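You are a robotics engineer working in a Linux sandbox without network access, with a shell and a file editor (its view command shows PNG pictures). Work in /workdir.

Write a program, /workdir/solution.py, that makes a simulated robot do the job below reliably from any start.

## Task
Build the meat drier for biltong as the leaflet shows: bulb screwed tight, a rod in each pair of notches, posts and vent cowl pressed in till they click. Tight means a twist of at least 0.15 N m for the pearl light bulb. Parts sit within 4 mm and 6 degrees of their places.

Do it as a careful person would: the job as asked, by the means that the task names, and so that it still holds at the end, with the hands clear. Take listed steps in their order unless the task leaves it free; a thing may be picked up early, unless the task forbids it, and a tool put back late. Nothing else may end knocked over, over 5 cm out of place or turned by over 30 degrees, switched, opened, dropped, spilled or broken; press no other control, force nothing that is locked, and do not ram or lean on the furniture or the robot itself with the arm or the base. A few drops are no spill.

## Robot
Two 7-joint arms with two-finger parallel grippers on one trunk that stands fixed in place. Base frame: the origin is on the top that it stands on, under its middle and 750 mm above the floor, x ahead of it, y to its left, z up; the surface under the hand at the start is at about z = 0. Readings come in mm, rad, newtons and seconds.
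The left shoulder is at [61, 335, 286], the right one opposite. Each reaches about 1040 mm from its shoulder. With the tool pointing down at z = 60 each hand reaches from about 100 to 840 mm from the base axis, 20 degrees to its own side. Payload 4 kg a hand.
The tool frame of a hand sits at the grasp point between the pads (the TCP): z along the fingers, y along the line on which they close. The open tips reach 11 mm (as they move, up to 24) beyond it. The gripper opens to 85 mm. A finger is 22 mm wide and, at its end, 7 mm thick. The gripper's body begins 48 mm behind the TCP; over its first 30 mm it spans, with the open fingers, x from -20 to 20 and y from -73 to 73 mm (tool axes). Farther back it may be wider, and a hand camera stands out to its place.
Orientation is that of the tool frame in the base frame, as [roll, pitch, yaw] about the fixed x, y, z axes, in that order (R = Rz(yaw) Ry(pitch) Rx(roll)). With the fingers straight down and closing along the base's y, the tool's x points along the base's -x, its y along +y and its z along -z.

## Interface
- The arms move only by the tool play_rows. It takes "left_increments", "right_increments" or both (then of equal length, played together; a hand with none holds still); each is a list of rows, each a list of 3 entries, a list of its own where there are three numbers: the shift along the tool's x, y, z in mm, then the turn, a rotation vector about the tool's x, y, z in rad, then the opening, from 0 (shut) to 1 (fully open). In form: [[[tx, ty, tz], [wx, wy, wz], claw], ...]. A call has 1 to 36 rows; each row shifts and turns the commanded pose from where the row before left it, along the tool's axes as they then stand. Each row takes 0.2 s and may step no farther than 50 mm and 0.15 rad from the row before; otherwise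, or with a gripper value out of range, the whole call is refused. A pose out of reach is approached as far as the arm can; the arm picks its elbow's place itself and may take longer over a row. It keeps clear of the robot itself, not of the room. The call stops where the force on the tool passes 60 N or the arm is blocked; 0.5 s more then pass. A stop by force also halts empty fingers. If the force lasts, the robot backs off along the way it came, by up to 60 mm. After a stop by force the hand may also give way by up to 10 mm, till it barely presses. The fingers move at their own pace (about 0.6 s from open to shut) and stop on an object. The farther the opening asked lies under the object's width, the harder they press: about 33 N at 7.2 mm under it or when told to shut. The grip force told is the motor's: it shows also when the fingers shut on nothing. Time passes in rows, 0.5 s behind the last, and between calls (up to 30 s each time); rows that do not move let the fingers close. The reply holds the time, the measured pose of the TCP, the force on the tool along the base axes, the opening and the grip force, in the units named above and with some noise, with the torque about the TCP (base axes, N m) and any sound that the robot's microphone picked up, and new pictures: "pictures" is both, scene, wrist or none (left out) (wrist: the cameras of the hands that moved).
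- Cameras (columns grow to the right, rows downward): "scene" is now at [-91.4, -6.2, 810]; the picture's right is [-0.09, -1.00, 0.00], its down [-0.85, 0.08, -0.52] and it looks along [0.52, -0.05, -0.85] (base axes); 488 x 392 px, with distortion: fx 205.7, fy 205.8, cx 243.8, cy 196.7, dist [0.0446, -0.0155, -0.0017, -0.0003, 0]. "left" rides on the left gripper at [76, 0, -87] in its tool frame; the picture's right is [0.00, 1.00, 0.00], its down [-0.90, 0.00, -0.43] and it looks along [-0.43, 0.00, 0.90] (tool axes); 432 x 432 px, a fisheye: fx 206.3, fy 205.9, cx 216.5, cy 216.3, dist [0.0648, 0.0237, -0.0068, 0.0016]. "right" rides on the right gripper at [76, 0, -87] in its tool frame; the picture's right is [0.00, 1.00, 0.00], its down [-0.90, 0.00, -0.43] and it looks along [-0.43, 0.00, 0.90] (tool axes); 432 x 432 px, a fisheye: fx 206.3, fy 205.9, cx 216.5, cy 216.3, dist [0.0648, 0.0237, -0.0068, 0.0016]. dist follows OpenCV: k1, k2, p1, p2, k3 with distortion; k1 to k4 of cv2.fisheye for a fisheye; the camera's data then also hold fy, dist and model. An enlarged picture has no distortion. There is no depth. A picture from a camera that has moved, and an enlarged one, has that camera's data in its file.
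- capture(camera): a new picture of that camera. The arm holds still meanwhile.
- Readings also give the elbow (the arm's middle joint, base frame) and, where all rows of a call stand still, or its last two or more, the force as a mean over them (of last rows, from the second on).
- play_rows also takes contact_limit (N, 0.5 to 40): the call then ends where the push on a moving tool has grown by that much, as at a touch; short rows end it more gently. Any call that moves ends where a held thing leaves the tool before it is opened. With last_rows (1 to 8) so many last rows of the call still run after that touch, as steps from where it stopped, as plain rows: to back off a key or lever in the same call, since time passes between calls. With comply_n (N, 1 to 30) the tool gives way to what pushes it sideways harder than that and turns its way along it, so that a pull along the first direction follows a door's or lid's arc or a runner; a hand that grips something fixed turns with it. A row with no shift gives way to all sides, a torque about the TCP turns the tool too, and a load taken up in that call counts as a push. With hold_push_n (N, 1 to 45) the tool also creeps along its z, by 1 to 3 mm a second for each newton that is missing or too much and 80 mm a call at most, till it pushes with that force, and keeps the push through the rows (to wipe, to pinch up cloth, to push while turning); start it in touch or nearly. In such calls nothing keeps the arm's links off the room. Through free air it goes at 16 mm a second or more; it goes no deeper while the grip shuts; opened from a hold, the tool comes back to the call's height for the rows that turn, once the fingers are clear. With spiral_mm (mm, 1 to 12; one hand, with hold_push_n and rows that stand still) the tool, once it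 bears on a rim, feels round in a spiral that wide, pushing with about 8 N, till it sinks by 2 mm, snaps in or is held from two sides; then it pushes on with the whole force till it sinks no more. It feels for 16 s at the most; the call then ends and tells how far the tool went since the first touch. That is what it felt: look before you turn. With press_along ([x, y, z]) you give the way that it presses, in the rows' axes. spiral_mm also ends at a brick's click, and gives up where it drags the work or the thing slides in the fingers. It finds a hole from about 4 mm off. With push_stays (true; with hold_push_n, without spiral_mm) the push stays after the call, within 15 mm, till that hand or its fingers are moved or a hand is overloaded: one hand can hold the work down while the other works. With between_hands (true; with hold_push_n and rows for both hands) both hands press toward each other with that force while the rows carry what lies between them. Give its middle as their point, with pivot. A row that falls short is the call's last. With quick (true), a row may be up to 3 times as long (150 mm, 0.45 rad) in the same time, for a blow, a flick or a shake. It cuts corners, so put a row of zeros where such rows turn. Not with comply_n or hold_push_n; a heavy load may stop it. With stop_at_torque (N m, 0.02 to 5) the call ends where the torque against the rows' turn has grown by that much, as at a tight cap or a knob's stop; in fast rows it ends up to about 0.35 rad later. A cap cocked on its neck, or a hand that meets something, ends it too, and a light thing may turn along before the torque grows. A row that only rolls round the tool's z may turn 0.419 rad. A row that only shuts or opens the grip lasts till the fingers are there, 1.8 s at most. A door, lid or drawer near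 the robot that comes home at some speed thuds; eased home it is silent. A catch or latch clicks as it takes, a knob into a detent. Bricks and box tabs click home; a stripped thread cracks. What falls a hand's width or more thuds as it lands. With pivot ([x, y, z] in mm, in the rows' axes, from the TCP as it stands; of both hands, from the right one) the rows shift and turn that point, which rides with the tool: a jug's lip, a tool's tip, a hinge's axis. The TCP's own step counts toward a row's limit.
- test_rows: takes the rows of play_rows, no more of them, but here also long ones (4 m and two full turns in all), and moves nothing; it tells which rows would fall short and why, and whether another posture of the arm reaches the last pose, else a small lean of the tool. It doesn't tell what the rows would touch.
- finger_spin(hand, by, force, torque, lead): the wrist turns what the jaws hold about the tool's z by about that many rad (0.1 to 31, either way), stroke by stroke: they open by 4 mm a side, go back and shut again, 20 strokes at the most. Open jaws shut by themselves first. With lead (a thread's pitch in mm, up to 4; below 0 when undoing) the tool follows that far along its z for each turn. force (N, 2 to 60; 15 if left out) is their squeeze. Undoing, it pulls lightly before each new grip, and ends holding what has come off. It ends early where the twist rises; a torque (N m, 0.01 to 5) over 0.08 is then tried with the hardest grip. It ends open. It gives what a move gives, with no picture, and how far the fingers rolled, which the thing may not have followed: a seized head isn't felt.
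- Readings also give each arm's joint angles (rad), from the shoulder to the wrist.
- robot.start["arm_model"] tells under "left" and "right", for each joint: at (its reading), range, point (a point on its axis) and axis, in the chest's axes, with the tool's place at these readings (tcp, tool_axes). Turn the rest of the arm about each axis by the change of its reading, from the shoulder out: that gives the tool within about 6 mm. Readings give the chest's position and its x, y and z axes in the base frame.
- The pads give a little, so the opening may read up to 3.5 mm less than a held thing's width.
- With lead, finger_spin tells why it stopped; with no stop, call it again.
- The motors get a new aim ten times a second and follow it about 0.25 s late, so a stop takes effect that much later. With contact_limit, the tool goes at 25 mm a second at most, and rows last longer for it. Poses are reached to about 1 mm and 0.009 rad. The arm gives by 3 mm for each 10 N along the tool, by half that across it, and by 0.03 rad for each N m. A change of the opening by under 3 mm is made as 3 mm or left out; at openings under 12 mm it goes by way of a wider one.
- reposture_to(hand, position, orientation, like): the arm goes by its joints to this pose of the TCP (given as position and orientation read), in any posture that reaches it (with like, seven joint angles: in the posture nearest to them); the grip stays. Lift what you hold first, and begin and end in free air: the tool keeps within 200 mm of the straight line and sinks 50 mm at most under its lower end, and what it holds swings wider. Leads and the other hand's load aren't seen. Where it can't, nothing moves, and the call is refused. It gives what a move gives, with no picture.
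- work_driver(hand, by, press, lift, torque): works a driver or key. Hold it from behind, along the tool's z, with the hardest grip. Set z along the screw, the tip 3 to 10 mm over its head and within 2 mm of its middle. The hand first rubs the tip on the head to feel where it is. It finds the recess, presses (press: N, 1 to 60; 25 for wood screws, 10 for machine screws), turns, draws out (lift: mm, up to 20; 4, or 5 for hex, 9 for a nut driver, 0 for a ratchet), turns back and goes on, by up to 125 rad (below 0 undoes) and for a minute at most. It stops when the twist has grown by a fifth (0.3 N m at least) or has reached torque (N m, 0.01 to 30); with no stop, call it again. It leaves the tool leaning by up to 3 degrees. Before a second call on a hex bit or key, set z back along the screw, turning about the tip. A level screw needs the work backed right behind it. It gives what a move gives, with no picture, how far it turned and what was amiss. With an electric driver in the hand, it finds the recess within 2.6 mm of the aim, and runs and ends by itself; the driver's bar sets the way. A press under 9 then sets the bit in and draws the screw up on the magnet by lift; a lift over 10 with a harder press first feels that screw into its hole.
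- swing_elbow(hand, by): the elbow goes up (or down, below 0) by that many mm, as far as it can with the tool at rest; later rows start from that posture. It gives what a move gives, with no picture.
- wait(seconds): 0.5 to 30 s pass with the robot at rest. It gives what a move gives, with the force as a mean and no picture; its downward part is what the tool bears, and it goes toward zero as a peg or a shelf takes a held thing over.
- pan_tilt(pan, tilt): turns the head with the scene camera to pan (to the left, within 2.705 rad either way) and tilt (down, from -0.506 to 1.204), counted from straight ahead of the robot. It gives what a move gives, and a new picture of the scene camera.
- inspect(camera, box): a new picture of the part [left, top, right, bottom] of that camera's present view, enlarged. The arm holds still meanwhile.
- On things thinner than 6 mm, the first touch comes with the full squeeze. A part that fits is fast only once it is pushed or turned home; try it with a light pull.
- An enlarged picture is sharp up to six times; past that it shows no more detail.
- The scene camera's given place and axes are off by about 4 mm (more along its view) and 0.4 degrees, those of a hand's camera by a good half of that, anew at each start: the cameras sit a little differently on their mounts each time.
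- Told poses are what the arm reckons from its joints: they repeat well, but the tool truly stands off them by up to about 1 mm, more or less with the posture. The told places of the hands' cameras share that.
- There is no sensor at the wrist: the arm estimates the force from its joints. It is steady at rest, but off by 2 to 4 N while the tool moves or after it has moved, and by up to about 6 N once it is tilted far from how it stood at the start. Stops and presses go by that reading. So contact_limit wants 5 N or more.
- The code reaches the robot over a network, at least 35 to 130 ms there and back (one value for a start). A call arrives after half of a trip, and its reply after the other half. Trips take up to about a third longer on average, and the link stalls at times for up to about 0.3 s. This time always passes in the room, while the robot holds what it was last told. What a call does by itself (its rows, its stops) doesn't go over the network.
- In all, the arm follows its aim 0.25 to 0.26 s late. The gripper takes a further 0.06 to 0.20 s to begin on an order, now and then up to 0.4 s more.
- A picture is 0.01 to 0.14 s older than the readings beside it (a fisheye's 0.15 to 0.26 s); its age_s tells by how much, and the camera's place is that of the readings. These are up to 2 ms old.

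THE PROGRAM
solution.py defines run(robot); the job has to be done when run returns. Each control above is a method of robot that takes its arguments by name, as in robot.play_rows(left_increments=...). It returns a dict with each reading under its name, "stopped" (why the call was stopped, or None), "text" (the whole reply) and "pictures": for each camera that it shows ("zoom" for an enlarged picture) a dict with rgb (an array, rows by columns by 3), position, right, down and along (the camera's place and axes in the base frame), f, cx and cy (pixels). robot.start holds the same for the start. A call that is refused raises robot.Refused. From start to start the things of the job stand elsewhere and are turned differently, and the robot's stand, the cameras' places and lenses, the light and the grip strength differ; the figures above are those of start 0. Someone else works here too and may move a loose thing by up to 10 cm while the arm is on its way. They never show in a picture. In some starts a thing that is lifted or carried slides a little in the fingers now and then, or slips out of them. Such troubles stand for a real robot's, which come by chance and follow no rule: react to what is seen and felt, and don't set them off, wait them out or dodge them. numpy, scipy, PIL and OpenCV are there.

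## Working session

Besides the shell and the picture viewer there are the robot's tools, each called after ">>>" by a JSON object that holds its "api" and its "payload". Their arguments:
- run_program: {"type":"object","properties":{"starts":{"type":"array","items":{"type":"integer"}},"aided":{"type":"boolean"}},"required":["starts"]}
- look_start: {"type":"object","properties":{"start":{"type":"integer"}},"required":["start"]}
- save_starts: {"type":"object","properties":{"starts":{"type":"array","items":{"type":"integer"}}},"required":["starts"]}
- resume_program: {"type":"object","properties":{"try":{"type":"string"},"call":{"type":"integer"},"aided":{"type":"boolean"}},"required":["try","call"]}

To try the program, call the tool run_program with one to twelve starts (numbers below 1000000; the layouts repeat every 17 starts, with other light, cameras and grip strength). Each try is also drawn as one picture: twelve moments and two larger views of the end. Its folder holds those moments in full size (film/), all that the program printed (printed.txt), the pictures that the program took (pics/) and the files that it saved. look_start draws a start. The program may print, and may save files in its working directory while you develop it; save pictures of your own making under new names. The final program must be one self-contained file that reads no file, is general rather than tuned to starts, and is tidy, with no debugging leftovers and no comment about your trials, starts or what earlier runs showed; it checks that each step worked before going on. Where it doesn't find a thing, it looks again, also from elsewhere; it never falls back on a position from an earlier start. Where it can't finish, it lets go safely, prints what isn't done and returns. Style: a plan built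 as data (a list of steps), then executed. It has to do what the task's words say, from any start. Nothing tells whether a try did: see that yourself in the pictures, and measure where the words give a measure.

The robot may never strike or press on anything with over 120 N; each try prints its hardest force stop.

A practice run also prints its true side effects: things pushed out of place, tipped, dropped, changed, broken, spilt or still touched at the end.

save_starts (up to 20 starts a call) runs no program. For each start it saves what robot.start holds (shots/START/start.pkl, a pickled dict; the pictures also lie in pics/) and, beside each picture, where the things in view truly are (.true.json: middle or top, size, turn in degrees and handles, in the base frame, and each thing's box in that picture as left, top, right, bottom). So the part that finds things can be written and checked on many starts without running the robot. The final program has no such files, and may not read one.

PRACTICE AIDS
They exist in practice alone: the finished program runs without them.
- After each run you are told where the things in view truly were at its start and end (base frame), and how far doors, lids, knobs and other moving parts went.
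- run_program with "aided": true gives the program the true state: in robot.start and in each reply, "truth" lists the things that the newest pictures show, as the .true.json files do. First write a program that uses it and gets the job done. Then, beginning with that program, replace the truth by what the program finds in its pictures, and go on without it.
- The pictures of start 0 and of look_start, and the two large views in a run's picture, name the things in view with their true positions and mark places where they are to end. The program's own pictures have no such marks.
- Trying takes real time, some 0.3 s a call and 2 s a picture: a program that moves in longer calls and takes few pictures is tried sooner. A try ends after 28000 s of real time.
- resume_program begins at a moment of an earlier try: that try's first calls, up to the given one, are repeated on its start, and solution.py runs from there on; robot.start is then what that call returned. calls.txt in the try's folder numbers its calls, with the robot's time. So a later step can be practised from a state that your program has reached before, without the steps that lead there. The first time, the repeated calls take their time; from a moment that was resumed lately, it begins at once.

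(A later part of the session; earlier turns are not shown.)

```bash
cd /workdir; wc -l src/*; cat src/a_core.py src/b_shapes.py src/c_kinds.py
```

```text
  297 src/a_core.py
  373 src/b_shapes.py
  130 src/c_kinds.py
  120 src/d_relief.py
   56 src/e_mover.py
  262 src/f_seeker.py
  448 src/g_builder.py
   30 src/h_plan.py
 1716 total
"""Builds the biltong drier with the right arm. Lengths are in mm, angles in degrees, poses are 4 x 4 matrices."""
import itertools
from contextlib import suppress
from dataclasses import dataclass, field
from functools import cache

import cv2
import numpy as np
from scipy import ndimage, sparse
from scipy.sparse.csgraph import dijkstra
from scipy.spatial.transform import Rotation

X, Y, Z = np.eye(3)


class Trouble(Exception):
    """Something did not go as planned; the step is tried anew from what is seen."""


class Lost(Exception):
    """The job can't go on."""


# ---------------------------------------------------------------- geometry

def unit(v):
    return v / np.maximum(np.linalg.norm(v, axis=-1, keepdims=True), 1e-9)


def frame(position=(0, 0, 0), rotation=np.eye(3)):
    pose = np.eye(4)
    pose[:3, :3], pose[:3, 3] = rotation, position
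    return pose


def shift(x=0., y=0., z=0.):
    return frame((x, y, z))


def turn(vector):
    """The turn about a vector by its length in degrees."""
    return frame(rotation=Rotation.from_rotvec(np.radians(vector)).as_matrix())


def inverse(pose):
    return frame(-pose[:3, :3].T @ pose[:3, 3], pose[:3, :3].T)


def apply(pose, points):
    return np.asarray(points) @ pose[:3, :3].T + pose[:3, 3]


def turn_of(pose):
    return np.degrees(Rotation.from_matrix(pose[:3, :3]).as_rotvec())


def nudged(pose, by):
    """The pose shifted by by[:3] and turned by by[3:], both in its own axes."""
    return pose @ frame(by[:3], turn(by[3:])[:3, :3])


def moved(pose, by):
    return frame(pose[:3, 3] + by, pose[:3, :3])


def angle(a, b):
    return np.degrees(np.arccos(np.clip(unit(a) @ unit(b), -1, 1)))


def swing(a, b):
    """The shortest turn from direction a to direction b, as a vector."""
    return unit(np.cross(a, b)) * angle(a, b)


def heading(pose):
    return np.degrees(np.arctan2(pose[1, 0], pose[0, 0]))


def upright(position, yaw=0.):
    return moved(turn(Z * yaw), position)


def hand_pose(position, yaw, lean=(0, 0, 0)):
    """Fingers down, turned by yaw about the vertical and then leant by a level turn."""
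    return moved(turn(lean) @ turn(Z * yaw) @ turn(Y * 180), position)


def spread(low, high, step):
    """Evenly spaced values from low to high, no more than a step apart."""
    return np.linspace(low, high, int(np.ceil((high - low) / step)) + 1)


def lattice(*axes):
    return np.stack(np.meshgrid(*axes, indexing='ij'), -1).reshape(-1, len(axes)).astype(float)


# ---------------------------------------------------------------- pictures

class Picture:
    """A picture and its camera. mount corrects the camera's told pose; boxes are what may hide things in it."""

    def __init__(self, data, mount=np.zeros(6), arm_boxes=()):
        self.data, self.mount = data, mount
        self.arm_boxes = self.boxes = list(arm_boxes)
        axes = Rotation.from_matrix(np.column_stack([data['right'], data['down'], data['along']]))
        self.told = frame(data['position'], axes.as_matrix())
        self.size = np.array(self.rgb.shape[1::-1])
        self.tones = np.sqrt(self.rgb + 8)
        self.maps = {}

    @property
    def rgb(self):
        return self.data['rgb'].astype(np.float32)

    @property
    def pose(self):
        return nudged(self.told, self.mount)

    @property
    def eye(self):
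        return self.pose[:3, 3]

    def project(self, points):
        return self.pixels(apply(inverse(self.pose), points))

    def pixels(self, points):
        """The pixels of points that are given in the camera's own axes."""
        data, k = self.data, self.data.get('dist')
        x, y, z = np.moveaxis(points, -1, 0)
        if data.get('model') == 'fisheye':
            r = np.hypot(x, y) + 1e-9
            t = np.minimum(np.arctan2(r, z), 1.5)
            scale = t * (1 + t * t * (k[0] + t * t * (k[1] + t * t * (k[2] + t * t * k[3])))) / r
            a, b = x * scale, y * scale
        else:
            z = np.maximum(z, 1e-3)
            a, b = np.clip(x / z, -2, 2), np.clip(y / z, -2, 2)
            if k is not None:
                r = a * a + b * b
                scale = 1 + r * (k[0] + r * (k[1] + r * k[4]))
                a, b = (a * scale + 2 * k[2] * a * b + k[3] * (r + 2 * a * a),
                        b * scale + 2 * k[3] * a * b + k[2] * (r + 2 * b * b))
        return np.stack([data['f'] * a + data['cx'], data.get('fy', data['f']) * b + data['cy']], -1)

    def shows(self, points):
        """Which points lie inside the picture and behind none of the boxes."""
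        local = apply(inverse(self.pose), points)
        pixels = self.pixels(local)
        seen = (local[:, 2] > 5) & np.all((pixels > 3) & (pixels < self.size - 4), axis=1)
        if self.data.get('model') == 'fisheye':
            seen &= np.linalg.norm(pixels - self.size / 2, axis=1) < .53 * self.size[0]
        if self.boxes:
            poses, halves = (np.array(column) for column in zip(*self.boxes))
            start = (self.eye - poses[:, None, :3, 3]) @ poses[:, :3, :3]
            rays = (points - self.eye) @ poses[:, :3, :3] + 1e-9
            ends = (-halves[:, None] - start) / rays, (halves[:, None] - start) / rays
            enter, leave = np.minimum(*ends).max(2), np.maximum(*ends).min(2)
            seen &= ~((enter < leave) & (enter > 0) & (enter < 1)).any(0)
        return seen

    def scale(self, point):
        """Pixels per mm at a point."""
        steps = self.project(point + np.eye(3)) - self.project(point)
        return np.linalg.det(steps.T @ steps) ** .25

    def edges(self, blur):
        """For each pixel, how clearly an edge runs there, as a vector at twice the angle of its normal."""
        level = round(2 * np.log2(np.clip(blur / .7, 1, 32)))
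        if level not in self.maps:
            blur = .7 * 2 ** (level / 2)
            fine = max(.7, blur / 2.5)
            smooth = cv2.GaussianBlur(self.tones, (0, 0), fine)
            slope = (cv2.Scharr(smooth, -1, 1, 0) + 1j * cv2.Scharr(smooth, -1, 0, 1)) * (fine / 32)
            doubled = (slope ** 2).sum(2) / ((abs(slope) ** 2).sum(2) + .15 ** 2)
            doubled = cv2.GaussianBlur(np.dstack([doubled.real, doubled.imag]), (0, 0), blur * .8)
            self.maps[level] = np.rint(doubled * 127).astype(np.int8)
        return self.maps[level]

    def agreement(self, pixels, normals, blur):
        """How clearly edges with these normals run through the pixels, from -1 to 1."""
        found, (a, b) = self.at(self.edges(blur), pixels), normals.T
        return (found[..., 0] * (a * a - b * b) + found[..., 1] * (2 * a * b)) / 127

    def likeness(self, colour, pixels):
        """How well the pixels match one of COLOURS, from 0 to 1."""
        if colour not in self.maps:
            smooth = cv2.GaussianBlur(self.rgb, (0, 0), 1) + 4
            self.maps[colour] = (np.clip(COLOURS[colour](*np.moveaxis(smooth, 2, 0)), 0, 1) * 255).astype(np.uint8)
        return self.at(self.maps[colour], pixels) / 255

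    def at(self, image, pixels):
        column, row = np.moveaxis(np.clip(np.rint(pixels), 0, self.size - 1).astype(int), -1, 0)
        return image[row, column]


COLOURS = {
    'wood': lambda r, g, b: (r / b - 1.2) * 4,
    'brown': lambda r, g, b: np.minimum((r / g - 1.2) * 5, (150 - g) / 50),
    'red': lambda r, g, b: np.minimum((r / g - 1.45) * 3, (b / g - .7) * 8),
    'pale': lambda r, g, b: np.minimum((.33 - abs(np.log(r / b) - .08)) * 8, (g - 45) / 50),
    'grey': lambda r, g, b: (.4 - abs(np.log(r / b))) * 6,
}


# ---------------------------------------------------------------- the arm

class Arm:
    """One arm: its measured pose, the commanded one (aim), one it has just passed (behind), what replies said."""

    def __init__(self, robot, side):
        self.robot, self.side, self.said = robot, side, ''
        self.read(robot.start)
        self.aim, self.behind, self.opening = self.pose, self.pose, min(self.width, 85)
        joints = np.array(robot.start['arm_model'][side]['point'])
        self.shoulder = robot.start['chest position'] + joints[1] @ np.array(robot.start['chest axes'])
        self.upper_arm, self.forearm = np.linalg.norm(joints[[3, 5]] - joints[[1, 3]], axis=1)
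        self.hand_length = np.linalg.norm(robot.start['arm_model'][side]['tcp'] - joints[5])

    def read(self, reply):
        self.reply, self.said = reply, self.said + reply['text']
        axes = Rotation.from_euler('xyz', reply[self.side + '_orientation']).as_matrix()
        self.pose = frame(reply[self.side + '_position'], axes)
        self.width = reply[self.side + '_grip_width']

    def call(self, control, **arguments):
        """Runs a control that moves this arm by itself, and takes up the pose where it ends."""
        self.read(getattr(self.robot, control)(hand=self.side, **arguments))
        self.aim = self.pose

    def reposture(self, pose):
        """Goes to a pose in free air by the joints, and ends with the elbow up."""
        bearing = self.bearing(self.wrist(pose))
        joints = np.radians((bearing, 20, 0, 80, 0, 85, self.split(pose)[0] - bearing + 170))
        self.call('reposture_to', position=pose[:3, 3].tolist(), like=joints.tolist(),
                  orientation=Rotation.from_matrix(pose[:3, :3]).as_euler('xyz').tolist())

    def wrist(self, pose):
        return pose[:3, 3] - self.hand_length * pose[:3, 2]

    def bearing(self, point):
        x, y, _ = point - self.shoulder
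        return np.degrees(np.arctan2(y, x))

    def split(self, pose):
        """The yaw and lean of a hand pose; the yaw lies within the one turn that the wrist can make."""
        lean = swing(-Z, pose[:3, 2])
        lowest = self.bearing(self.wrist(pose)) - 345
        return (heading(turn(-lean) @ pose) - 180 - lowest) % 360 + lowest, lean

    def elbow(self, pose):
        """Where the elbow is at a hand pose if it is kept up."""
        span = self.wrist(pose) - self.shoulder
        length = np.linalg.norm(span)
        along = min((self.upper_arm ** 2 - self.forearm ** 2 + length ** 2) / (2 * length), self.upper_arm)
        up = unit(Z - unit(span) * unit(span)[2])
        return self.shoulder + along * unit(span) + np.sqrt(self.upper_arm ** 2 - along ** 2) * up

    def spans(self, wrists):
        distance = np.linalg.norm(wrists - self.shoulder, axis=-1)
        return (distance > 300) & (distance < self.upper_arm + self.forearm - 15)

    def ceiling(self, places, pose):
        """How high the hand can go with ease over some places, turned as in a pose."""
        way = places + self.wrist(pose) - pose[:3, 3] - self.shoulder
        spare = (self.upper_arm + self.forearm - 45) ** 2 - (way[:, :2] ** 2).sum(1)
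        return np.sqrt(np.maximum(spare, 0)) - way[:, 2]

    def reaches(self, pose):
        wrist = self.wrist(pose)
        return (self.spans(wrist) and 15 < angle(wrist - self.elbow(pose), pose[:3, 2]) < 109
                and -310 < self.split(pose)[0] - self.bearing(wrist) < -20)

    def between(self, start, end, step, arc):
        """The poses on the straight way from start to end, at most a step and an arc apart."""
        (yaw0, lean0), (yaw1, lean1) = self.split(start), self.split(end)
        way = end[:3, 3] - start[:3, 3]
        count = max(np.linalg.norm(way) / step, (abs(yaw1 - yaw0) + np.linalg.norm(lean1 - lean0)) / arc, 1)
        return [hand_pose(start[:3, 3] + way * t, yaw0 + (yaw1 - yaw0) * t, lean0 + (lean1 - lean0) * t)
                for t in spread(0, 1, 1 / count)[1:]]

    def go(self, *goals, step=35, arc=7, opening=None, rest=0, **options):
        """Moves through the goals and rests for some rows; returns why the move was stopped, if it was."""
        self.opening = self.opening if opening is None else opening
        poses = [self.aim]
        for goal in goals:
            poses += self.between(poses[-1], goal, step, arc)
        poses += [poses[-1]] * rest
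        steps = [inverse(a) @ b for a, b in zip(poses, poses[1:])]
        rows = [[s[:3, 3].tolist(), np.radians(turn_of(s)).tolist(), self.opening / 85] for s in steps]
        for first in range(0, len(rows), 36):
            self.read(self.robot.play_rows(**{self.side + '_increments': rows[first:first + 36]}, **options))
            if self.reply['stopped']:
                break
        reached = np.argmin([np.linalg.norm(pose[:3, 3] - self.pose[:3, 3]) for pose in poses])
        self.behind, lag = poses[max(reached - 2, 0)], inverse(self.pose) @ poses[-1]
        self.aim = nudged(self.pose, np.r_[np.clip(lag[:3, 3], -.8, .8), np.clip(turn_of(lag), -.4, .4)])
        return self.reply['stopped']
# ---------------------------------------------------------------- shapes

def block(low, high, step=4):
    """Points on the faces of a box."""
    points = lattice(*(spread(a, b, step) if b > a else [a] for a, b in zip(low, high)))
    return points[np.any(np.isclose(points, low) | np.isclose(points, high), axis=1)]


def corners(low, high):
    return lattice(*zip(low, high))


def circle(radius, z, count=32):
    t = np.arange(count) * 2 * np.pi / count
    return np.column_stack([radius * np.cos(t), radius * np.sin(t), np.full(count, z)])


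def oblong(half_x, half_y, z, x=0, y=0):
    return np.array([[x + a * half_x, y + b * half_y, z] for a, b in ((1, 1), (-1, 1), (-1, -1), (1, -1))])


def lathe(profile, step=None):
    """Points on the surface that a profile of (radius, z) sweeps; with a step, filled in between."""
    profile = np.array(profile, float)
    if step:
        profile = np.vstack([a + (b - a) * spread(0, 1, step / np.linalg.norm(b - a))[:, None]
                             for a, b in zip(profile, profile[1:])])
    return np.vstack([circle(radius, z, 40) for radius, z in profile])


def pieces(starts, ends, step=8):
    """Lines cut into short pieces, as an array of (start, end)."""
    counts = np.ceil(np.linalg.norm(ends - starts, axis=1) / step + 1e-6).astype(int)
    line = np.repeat(np.arange(len(counts)), counts)
    part = np.arange(len(line)) - np.repeat(np.cumsum(counts) - counts, counts)
    way = (ends - starts)[line] / counts[line, None]
    first = starts[line] + way * part[:, None]
    return np.stack([first, first + way], axis=1)


def mark(points, facing=Z, closed=True):
    """A line that shows from the side that it faces, as an array of (start, end, facing)."""
    points = np.array(points, float)
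    cut = pieces(points, np.roll(points, -1, 0)) if closed else pieces(points[:-1], points[1:])
    return np.concatenate([cut, np.broadcast_to(facing, (len(cut), 1, 3))], axis=1)


class Shape:
    """What shows of a thing: the outline of its convex hulls, its marks, and the colour at some spots."""

    def __init__(self, hulls=(), marks=(), colour=None, spots=()):
        self.hulls, self.colour, self.spots = hulls, colour, np.array(spots, float)
< truncated lines 360-540 >
...along some ways."""
    total = 0
    for picture in pictures:
        sample = shape.sample(picture, pose, 300)
        if sample is not None:
            points, normals, length = apply(pose, sample[0]), *sample[1:]
            pixels, scale = picture.project(points), picture.scale(apply(pose, sample[0]).mean(0))
            shifts = [((picture.project(points + way) - pixels) * normals).sum(1) / scale for way in ways]
            match = picture.agreement(pixels, normals, .5 * scale)
            total += (np.minimum(np.square(shifts).sum(0) / .16, 1) * (match - .15)).mean() * length
    return total


def narrow(shape, pose, pictures, doubt, pivot=None, rounds=8, finest=.4):
    """The best pose near a guess, by a random search that narrows down.

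    doubt holds the likely shifts and turns along the axes of pivot (by default level, at the shape's middle)."""
    pivot = frame(apply(pose, shape.middle)) if pivot is None else pivot
    random, doubt, strayed = np.random.default_rng(0), np.array(doubt, float), np.zeros(6)
    axes, root = pivot[:3, :3], np.diag(doubt)
    for _ in range(rounds):
        steps = random.standard_normal((300, 6)) @ root
        steps[0] = 0
        turns = Rotation.from_rotvec(np.radians(steps[:, 3:]) @ axes.T).as_matrix()
        shifts = pivot[:3, 3] + steps[:, :3] @ axes.T - turns @ pivot[:3, 3]
        sizes = np.sort(steps.std(0) * np.r_[1, 1, 1, [shape.radius / 80] * 3])
        scores = rate(shape, pose, pictures, np.clip(sizes[-2] / 2, finest, 4), turns, shifts, 80)
        order = np.argsort(.005 * (((strayed + steps) / (doubt + 1e-3)) ** 2).sum(1) - scores)
        best = order[0]
        change, strayed = frame(shifts[best], turns[best]), strayed + steps[best]
        pose, pivot = change @ pose, frame(apply(change, pivot[:3, 3]), axes)
        near = steps[order[:25]] - steps[best]
        values, vectors = np.linalg.eigh(.5 * near.T @ near / len(near) + .1 * root.T @ root)
        root = (vectors * np.sqrt(np.maximum(values, 0))).T
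    return pose


def trace(picture, pixels, normals, reach):
    """The offset along each normal to the clearest edge nearby, and that edge's weight."""
    offsets = np.arange(-np.ceil(reach) - 2, np.ceil(reach) + 2.1, .5)
    tangents = normals @ np.array([[0., -1], [1, 0]])
    profile = 0
    for along in (-3, -1.5, 0, 1.5, 3):
        at = ((pixels + along * tangents)[:, None] + offsets[:, None] * normals[:, None]).astype(np.float32)
        profile = profile + cv2.remap(picture.tones, at[..., 0], at[..., 1], cv2.INTER_LINEAR) / 5
    slope = np.linalg.norm(ndimage.gaussian_filter1d(profile, 1.6, axis=1, order=1), axis=2) * 2
    peaks = (slope[:, 1:-1] > slope[:, :-2]) & (slope[:, 1:-1] >= slope[:, 2:])
    merit = peaks * slope[:, 1:-1] / (slope[:, 1:-1] + .25) * np.exp(-(offsets[1:-1] / reach) ** 2)
    row, best = np.arange(len(pixels)), merit.argmax(1) + 1
    before, peak, after = (slope[row, best + i] for i in (-1, 0, 1))
    fraction = np.clip((after - before) / (2 * (2 * peak - before - after) + 1e-9), -.5, .5)
    return offsets[best] + fraction / 2, peaks[row, best - 1] * peak ** 2 / (peak ** 2 + .15 ** 2)


def solve(shape, pictures, arrange, doubt, reach):
    """Least squares on traced edges. arrange(values) sets things up and gives the shape's pose."""
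    doubt = np.array(doubt, float)
    values = np.zeros(len(doubt))
    for near in (reach, reach * .7, reach * .5, reach * .35, reach * .25):
        pose, found = arrange(values * doubt), []
        for picture in pictures:
            sample = shape.sample(picture, pose, 250)
            if sample is not None:
                points, normals, length = sample
                pixels = picture.project(apply(pose, points))
                wide = np.clip(near * picture.scale(apply(pose, points.mean(0))), 1.5, 20)
                offsets, weights = trace(picture, pixels, normals, wide)
                found.append((picture, points, normals, pixels + normals * offsets[:, None],
                              weights * min(1, length / 1500), wide / 2.5))
        if not found:
            break

        def misses(trial):
            placed = arrange(trial * doubt)
            return np.concatenate([((picture.project(apply(placed, points)) - pixels) * normals).sum(1)
                                   for picture, points, normals, pixels, _, _ in found])

        miss = misses(values)
        slopes = np.column_stack([(misses(values + step) - miss) / 1e-3 for step in np.eye(len(doubt)) * 1e-3])
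        weights = np.concatenate([f[4] for f in found])
        widths = np.concatenate([np.full(len(f[4]), f[5]) for f in found])
        step = np.zeros(len(doubt))
        for _ in range(6):
            trust = slopes.T * (weights / (1 + ((miss + slopes @ step) / widths) ** 2) / 4)
            step = -np.linalg.solve(trust @ slopes + np.eye(len(doubt)), trust @ miss + values)
        values = values + step
    return arrange(values * doubt)


def polish(shape, pose, pictures, doubt, pivot=None, reach=1.5):
    pivot = frame(apply(pose, shape.middle)) if pivot is None else pivot
    return solve(shape, pictures, lambda by: nudged(pivot, by) @ inverse(pivot) @ pose, doubt, reach)


def locate(shape, pose, pictures, doubt, pivot=None):
    """The pose of a shape near a guess, and how well it matches there."""
    pose = polish(shape, narrow(shape, pose, pictures, doubt, pivot), pictures, doubt, pivot)
    return pose, quality(shape, pose, pictures)


def scan(shape, pictures, places, attitudes, keep, apart, blur=2.5):
    """The best matching poses, some way apart, among all places (n x 3) and attitudes (poses at the origin)."""
    _, tiles = np.unique(places[:, :2] // 90, axis=0, return_inverse=True)
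    scores = np.zeros((len(places), len(attitudes)))
    for tile in range(tiles.max() + 1):
        inside = tiles.ravel() == tile
        middle = places[inside].mean(0)
        for index, attitude in enumerate(attitudes):
            pose = moved(attitude, middle)
            aim = apply(pose, shape.middle)
            near = sorted((p for p in pictures if p.shows(aim[None])[0]), key=lambda p: -p.scale(aim))[:4]
            if near:
                scores[inside, index] = rate(shape, pose, near, blur, shifts=places[inside] - middle, count=50)
    best, found = scores.max(1), []
    while len(found) < keep and best.max() > 0:
        index = best.argmax()
        found.append(moved(attitudes[scores[index].argmax()], places[index]))
        best[np.linalg.norm(places[:, :2] - places[index, :2], axis=1) < apart] = 0
    return found


def board_in(pictures):
    """The pose of the big blue board and how well it matches; the first picture shows the whole table."""
    picture, cell = pictures[0], 15
    smooth = cv2.GaussianBlur(picture.rgb, (0, 0), 1) + 4
    blueness = np.log(smooth[..., 2] / smooth[..., 0])
    steps = np.arange(-1100, 1100, cell)
    size = tuple(2 * half // cell | 1 for half in BOARD_HALF)
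    best = {cast: (-np.inf, None) for cast in (.15, .05, -.05, -.15)}
    for yaw in range(0, 180, 3):
        points = apply(upright(Z * BOARD_THICK, yaw), lattice(steps, steps, [0]))
        behind_mast = (points[:, 0] < 60) & (abs(points[:, 1]) < 130)
        near = picture.shows(points) & ~behind_mast & (np.linalg.norm(points, axis=1) < 1100)
        for cast in best:
            blue = np.clip((picture.at(blueness, picture.project(points)) - cast) / .1, 0, 1) * near
            blue = blue.reshape(len(steps), -1)
            score = 1.5 * ndimage.uniform_filter(blue, size) - ndimage.uniform_filter(blue, np.add(size, 6))
            if score.max() > best[cast][0]:
                best[cast] = score.max(), upright(points[score.argmax()], yaw)
    found = [locate(BOARD, pose, pictures, (15, 15, 0, 0, 0, 2)) for _, pose in best.values()]
    return max(found, key=lambda f: f[1])
# ---------------------------------------------------------------- the things on the table

@dataclass(eq=False)
class Kind:
    """What is known of a kind of thing, in its own frame."""
    name: str
    shape: Shape
    body: np.ndarray            # points all over it
    sure: float                 # the quality of match from which it counts as seen
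    solid: tuple = None         # a box inside it that hides what is behind, as (pose, half sizes)
    token: Shape = None         # a bit of it that looks the same however it is turned on the table
    rests: list = field(default_factory=lambda: [np.eye(4)])    # its poses when it rests on a level top
    alike: list = field(default_factory=lambda: [np.eye(4)])    # the turns that leave it the same
    grasps: list = ()           # tool poses that hold it, the best first; that one also serves to press or screw it
    width: float = 0            # its width between the fingers
    gap: float = 0              # how far the fingers open round it

    @property
    def round(self):
        return len(self.alike) > 4


@dataclass(eq=False)
class Thing:
    kind: Kind
    pose: np.ndarray
    seat: np.ndarray = None     # its pose in the base's frame once it is built in
    misses: int = 0             # how often a close look has not shown it
    hidden: bool = False        # whether the hand's camera has missed it just before a grasp at this place

    @property
    def middle(self):
        return apply(self.pose, self.kind.shape.middle)


def grasp(centre, back, pitch=0., roll=0.):
    """The tool's pose with the pads round a centre that lies some way ahead of the TCP."""
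    return shift(*centre) @ turn(Z * roll) @ turn(Y * (180 + pitch)) @ shift(0, 0, -back)


def both_ways(step, most):
    return [side * value for value in np.arange(step, most + 1, step) for side in (1, -1)]


def turns(count):
    return [turn(Z * 360 * k / count) for k in range(count)]


def tipped(degrees, height):
    return shift(0, 0, height) @ turn(Y * degrees)


def slab(half_x, half_y, low, high, x=0, y=0):
    return block((x - half_x, y - half_y, low), (x + half_x, y + half_y, high), 3)


def box(half_x, half_y, low, high):
    return shift(0, 0, (low + high) / 2), np.array([half_x, half_y, (high - low) / 2])


def revolved(profile):
    """Points all over the surface that a profile sweeps."""
    points = lathe(profile, 2.5)
    return np.vstack([points, apply(turn(Z * 4.5), points)])


def panel_kind(name, shape, half, sure, solid):
    return Kind(name, shape, slab(half, 1.5, 0, PANEL_HEIGHT), sure, solid, alike=turns(2), width=3, gap=18,
                rests=[turn(X * lean) for lean in (0, 7, 14, 22)],
                grasps=[grasp((0, 0, PANEL_HEIGHT - depth), 0) for depth in (33, 20, 5)])


TALLEST = 275
BOARD_KIND = Kind('board', BOARD, np.vstack([slab(*BOARD_HALF, 0, 0)] + [slab(a, b, top, top, x, y)
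                                                                         for x, y, a, b, top in BLOCKS]), .3)
LEAFLET_KIND = Kind('leaflet', LEAFLET, np.vstack([lattice(spread(-210, 210, 3), [y], [z]) for y, z in zip(
    np.r_[spread(-75, 76, 2.5), spread(76, 120, 2.5)], np.r_[spread(4, 265, 261 / 61), [265] * 19])]), .55,
    (shift(0, 0, 134.5) @ turn(X * 60), np.array([210, 151, 1])))
RING_KIND = Kind('ring', RING, revolved([(20.3, 0), (20.3, 14.5), (15, 14.5)]), .6, token=RING, alike=turns(24))
BASE_KIND = Kind('base', BASE, np.vstack([slab(*BASE_HALF, 0, 0), revolved([(24, 0), (24, 10), (19, 28), (0, 28)])]),
                 .45, box(110, 80, -28, -1), HOLDER, [shift(0, 0, BASE_THICK)], turns(2))
BULB_KIND = Kind('bulb', BULB, revolved(GLASS + CAP), .5, token=BALL, alike=turns(24), width=45, gap=60,
                 rests=[tipped(80, 22.5), tipped(0, 47.5)],
                 grasps=[grasp((0, 0, 0), 2)] + [grasp((0, 0, 0), back, pitch) @ turn(Z * twist) for back in (7, 14)
                                                 for twist in (0, 25, -25) for pitch in both_ways(12, 120)])
GUARD_KIND = Kind('guard', GUARD_SHAPE, revolved(GUARD), .45, box(27, 27, 0, 91), alike=turns(24),
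                  width=56.6, gap=76, rests=[tipped(0, 0), tipped(90, 28.3)],
                  grasps=[grasp((0, 0, 78), 0)] + [grasp((0, 0, 70), 4, pitch) for pitch in both_ways(15, 90)])
POST_KIND = Kind('post', POST, slab(10, 10, 0, POST_LENGTH), .3, box(9, 9, 0, 212), alike=turns(4),
                 width=20, gap=40, rests=[tipped(0, 0), tipped(10, 2), tipped(20, 3), tipped(90, 10)],
                 grasps=[grasp((0, 0, POST_LENGTH - 42), 0)]
                 + [grasp((0, 0, POST_LENGTH - 45), 18, pitch) for pitch in (15, -15, 30, -30)]
                 + [grasp((0, 0, z), 24, -pitch) for z in (175, 145, 115) for pitch in (45, 52, 60, 70, 90)]
                 + [grasp((0, 0, z), 24, -90) for z in (85, 55, 30)])
END_KIND = panel_kind('end panel', END_PANEL, 55, .3, box(55, 1, 0, 174))
PANE_KIND = panel_kind('pane', PANE, 85, .35, None)
ROD_KIND = Kind('rod', ROD, revolved([(4, -102), (4, 102)])[::3], .35, width=8, gap=18, rests=[tipped(90, 4)],
                alike=[a @ b for a in turns(24) for b in (np.eye(4), turn(X * 180))],
                grasps=[grasp((0, 0, along), back, 90) for along in (0, 35, -35) for back in (13, 21.5)])
LID_KIND = Kind('lid', LID, np.vstack([slab(*BASE_HALF, 0, 16.6), revolved([(27, 17), (27, 33), (0, 33)])]), .45,
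                box(110, 80, 1, 15), COLLAR, alike=turns(2), width=54, gap=74,
                grasps=[grasp((0, 0, 25), 13.5, pitch, roll) for pitch in (0, 10, -10) for roll in range(0, 180, 30)])
COWL_KIND = Kind('cowl', COWL, revolved(COWL_STEM + COWL_HEAD), .5, alike=turns(24), width=56, gap=76,
                 rests=[tipped(0, 0), tipped(25, 3)],
                 grasps=[grasp((0, 0, 15.5), 17)] + [grasp((0, 0, 15.5), 12, pitch) for pitch in both_ways(10, 60)])

# What the board's stands, racks and cradles are made to hold, in the board's frame.
STOCK = ([(POST_KIND, shift(*place)) for place in STANDS]
         + [(END_KIND, upright((*place, 0), 90)) for place in END_RACKS]
         + [(PANE_KIND, upright((*place, 0), 90)) for place in PANE_RACKS]
         + [(ROD_KIND, shift(*place) @ tipped(90, 16)) for place in CRADLES])


def levelled(kind, pose):
    """The pose of a round thing that is tipped or a post that lies, rolled about its axis so that its y is level."""
    if len(kind.alike) < 4 or abs(pose[2, 2]) > (.995 if kind.round else .5):
        return pose
    y = unit(np.cross(Z, pose[:3, 2]))
    return frame(pose[:3, 3], np.column_stack([np.cross(y, pose[:3, 2]), y, pose[:3, 2]]))


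def nearest_alike(kind, pose, other):
    """The pose that is the same as pose for this kind and the least turned from other."""
    return max((pose @ same for same in kind.alike), key=lambda p: np.trace(p[:3, :3].T @ other[:3, :3]))


def offset(kind, pose, goal):
    """How far a thing's middle is off a goal, as a vector, and by how much its axis is tipped."""
    goal = nearest_alike(kind, goal, pose)
    return apply(pose, kind.shape.middle) - apply(goal, kind.shape.middle), angle(pose[:3, 2], goal[:3, 2])
```

```bash
cd /workdir; cat src/d_relief.py src/e_mover.py
```

```text
# ---------------------------------------------------------------- room to move

MAST = np.vstack([revolved([(0, z), (50, z)]) + X * -z / 9 for z in range(60, 800, 100)])


class Relief:
    """The height of everything on the table, on a grid, with things widened by each of some margins."""
    CELL, CORNER, SIZE = 2, np.array([-700, -1400]), np.array([1100, 1300])
    MARGINS = {2: np.inf, 5: 3, 9: 1, 15: .3}       # with what it costs to come that near

    def __init__(self, things, least=0):
        points = np.vstack([MAST] + [apply(thing.pose, thing.kind.body) for thing in things])
        points = points[np.argsort(points[:, 2])]
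        height = np.zeros(self.SIZE, np.float32)
        height[tuple(self.cells(points).T)] = points[:, 2]
        height = cv2.morphologyEx(np.maximum(height, least), cv2.MORPH_CLOSE, np.ones((3, 3)))
        self.grown = {margin: cv2.dilate(height, cv2.getStructuringElement(cv2.MORPH_ELLIPSE, (margin | 1,) * 2))
                      for margin in self.MARGINS}

    def cells(self, points):
        return np.clip(np.rint((points[..., :2] - self.CORNER) / self.CELL).astype(int), 0, self.SIZE - 1)

    def height(self, points, margin=2):
        return self.grown[margin][tuple(self.cells(points).T)]

    def gap(self, points, margin):
        """How far the points stay above everything."""
        return (points[:, 2] - self.height(points, margin)).min()

    def crowding(self, points):
        cells = tuple(self.cells(points).T)
        return next((cost for margin, cost in self.MARGINS.items()
                     if (points[:, 2] - self.grown[margin][cells]).min() < 1.2), 0)

    def clearings(self, board, away):
        """The roomiest spots on the board, other than the one at a point."""
        places = apply(board, lattice(*(spread(40 - half, half - 40, 6) for half in BOARD_HALF), [0]))
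        free = abs(self.grown[2] - board[2, 3]) < 2
        room = ndimage.distance_transform_edt(free)[tuple(self.cells(places).T)]
        spots = [away]
        for _ in range(3):
            room[np.linalg.norm((places - spots[-1])[:, :2], axis=1) < 50] = 0
            spots.append(places[room.argmax()])
        return spots[1:]

    def floor(self, cloud, first, count, margin):
        """How low the origin of a cloud of points can go, on a grid of four cells that begins at a point."""
        cloud = cloud[np.argsort(cloud[:, 2])]
        steps, lowest = np.unique(np.rint(cloud[:, :2] / (2 * self.CELL)).astype(int), axis=0, return_index=True)
        floor = np.full(count, -np.inf, np.float32)
        for (i, j), z in zip(2 * steps + self.cells(first), cloud[lowest, 2].tolist()):
            np.maximum(floor, self.grown[margin][i:i + 4 * count[0]:4, j:j + 4 * count[1]:4] - z, out=floor)
        return floor


def route(arm, relief, board, cloud, goal, clearance, loaded):
    """The legs of a free way for a cloud of points in the tool frame, from where the arm is to a goal.

    A load is kept low, the empty hand high, and both over the board. The hand turns at one place on the way.
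    A leg ends after each climb."""
    step, ends, start = 4 * relief.CELL, (arm.aim, goal), arm.aim[:3, 3]
    low = np.floor((np.minimum(start, goal[:3, 3]) - 180 - start)[:2] / step)
    count = (np.ceil((np.maximum(start, goal[:3, 3]) + 180 - start)[:2] / step) - low + 1).astype(int)
    places = lattice(*(start[k] + step * (low[k] + np.arange(count[k])) for k in (0, 1)), [0])
    attitudes = [p[:3, :3] for p in [arm.aim] + arm.between(arm.aim, goal, np.inf, 6)]
    clouds = cloud @ attitudes[0].T, cloud @ attitudes[-1].T, np.vstack([cloud @ a.T for a in attitudes])
    levels = np.array([relief.floor(c, places[0], count, 9 if loaded else 15) + clearance for c in clouds])
    lowest = levels[:2].min((1, 2))
    if not loaded:
        lowest = [np.minimum(arm.ceiling(places, end), max(start[2], goal[2, 3])).reshape(count) for end in ends]
        levels = np.maximum(levels, np.minimum(*lowest))

    outside = np.maximum(abs(apply(inverse(board), places)[:, :2]) - BOARD_HALF + 50, 0).max(1).reshape(count)
    prices = []
    for level, least, end in zip(levels, lowest, ends):
        wrists = places + Z * level.reshape(-1, 1) + arm.wrist(end) - end[:3, 3]
        prices.append(1 + outside / 25 + abs(level - least) / 25 + 200 * ~arm.spans(wrists).reshape(count)
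                      + np.minimum(ndimage.maximum_filter(level, 5) - level, 60) / 30)
    prices, heights = np.ravel(prices), levels[:2].ravel()
    nodes = np.arange(prices.size).reshape(2, *count)
    pairs = [(nodes[:, 1:], nodes[:, :-1], step), (nodes[..., 1:], nodes[..., :-1], step),
             (nodes[:, 1:, 1:], nodes[:, :-1, :-1], step * 2 ** .5),
             (nodes[:, 1:, :-1], nodes[:, :-1, 1:], step * 2 ** .5), (nodes[0], nodes[1], 10)]
    weights = [(prices[a] + prices[b]) / 2 * (length + abs(heights[a] - heights[b]) / 2) for a, b, length in pairs]
    weights[-1] += 8 * (levels[2] - levels[:2].max(0))
    links = tuple(np.concatenate([pair[k].ravel() for pair in pairs]) for k in (0, 1))
    graph = sparse.csr_matrix((np.concatenate([w.ravel() for w in weights]), links), (prices.size,) * 2)
    first, last = (nodes[k][tuple((np.rint((end[:2, 3] - start[:2]) / step) - low).astype(int))]
                   for k, end in enumerate(ends))
    onward = dijkstra(graph, directed=False, indices=last, return_predecessors=True)[1]
    path = [first]
    while path[-1] != last:
        path.append(onward[path[-1]])
    layers, spots = np.divmod(path, len(places))
    heights = heights[path]
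    turning = np.flatnonzero(np.diff(layers))
    heights[turning] = heights[turning + 1] = levels[2].ravel()[spots[turning]]
    heights = np.maximum(heights[:-1], heights[1:])
    for index in np.flatnonzero(heights[3:] > heights[:-3] + 6)[::-1]:
        heights[index] = heights[index:index + 2].max()
    if not loaded:
        heights = np.minimum(np.maximum.accumulate(np.maximum(heights, start[2])),
                             np.maximum.accumulate(np.maximum(heights, goal[2, 3])[::-1])[::-1])

    legs, begin, z = [[]], 0, start[2]
    while begin < len(heights):
        end = begin + 1
        while end < len(heights) and layers[end + 1] == layers[end] == layers[begin] \
                and np.ptp(heights[begin:end + 1]) < 10:
            end += 1
        level = heights[begin:end].max()
        line = places[spots[begin:end + 1], None, :2].astype(np.float32)
        line = np.vstack([line[0], cv2.approxPolyDP(line, 4, False)[1:-1, 0], line[-1]])
        legs[-1].append(frame((*line[0], level), ends[layers[begin]][:3, :3]))
        if level > z + 10:
            legs.append([])
        legs[-1] += [frame((*xy, level), ends[layers[end]][:3, :3]) for xy in line[1:]]
        begin, z = end, level
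    legs[-1] += [frame((*goal[:2, 3], max(z, goal[2, 3])), goal[:3, :3]), goal]
    return legs
# ---------------------------------------------------------------- moving among the things

class Mover:
    """Moves the right hand, and what it holds, among the things that are known."""

    def __init__(self, robot):
        self.robot, self.arm = robot, Arm(robot, 'right')
        self.things, self.board, self.base = [], None, None
        self.unseen = TALLEST       # the height up to which things may stand that have not been found yet
        self.held, self.grip, self.first_grip, self.grip_width, self.source = None, None, None, 0, None

    def get_ready(self):
        """Puts the left arm out of the way and the right one high, elbow up, beside the scene camera's view."""
        left = Arm(self.robot, 'left')
        for arm in (left, self.arm):
            arm.go(moved(arm.aim, Z * (390 - arm.aim[2, 3])))
        left.reposture(hand_pose((330, 520, 390), -20))
        self.arm.reposture(hand_pose((420, -250, 400), -135))

    def relief(self, without=None):
        return Relief([thing for thing in self.things if thing not in (without, self.held)], self.unseen)

    def move(self, *goals, **options):
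        """Moves through the goals; returns whether a touch ended the move."""
        stopped = self.arm.go(*goals, **options)
        if self.held:
            self.held.pose = self.arm.pose @ self.grip
            if self.arm.width < self.arm.opening + 1.2 or 'left the tool' in str(stopped):
                lost, self.held = self.held, None
                raise Trouble(f'the {lost.kind.name} slipped out of the fingers')
            if self.arm.width < self.grip_width - 1.5:
                self.grip_width = self.arm.width
                raise Trouble(f'the {self.held.kind.name} hangs by the finger tips')
        if stopped and not {'contact_limit', 'hold_push_n'} & set(options):
            raise Trouble(f'the arm was stopped: {stopped}')
        return bool(stopped)

    def travel(self, goal):
        """Takes the empty hand to a pose."""
        relief, cloud = self.relief(), hand_points(round(self.arm.opening))
        way = [goal]
        if any(relief.gap(apply(pose, cloud), 15) < 12 for pose in self.arm.between(self.arm.aim, goal, 12, 5)):
            way = sum(route(self.arm, relief, self.board.pose, cloud, goal, 15, False), [])
        self.move(*way, step=40, arc=8, rest=4)
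        if abs(self.arm.reply['right_joint angles'][2]) > 1 and goal[2, 3] > 380:
            with suppress(self.robot.Refused):
                self.arm.reposture(goal)
                self.move(rest=3)

    def room(self, relief, pose, opening):
        """What it costs to have the hand at a pose: infinite where it can't be."""
        if pose[2, 2] > -.25 or not self.arm.reaches(pose):
            return np.inf
        wrist, elbow = self.arm.wrist(pose), self.arm.elbow(pose)
        forearm = (wrist + spread(0, .8, .1)[:, None, None] * (elbow - wrist) + circle(40, -50, 8)).reshape(-1, 3)
        return relief.crowding(np.vstack([apply(pose, hand_points(round(opening))), forearm]))
```

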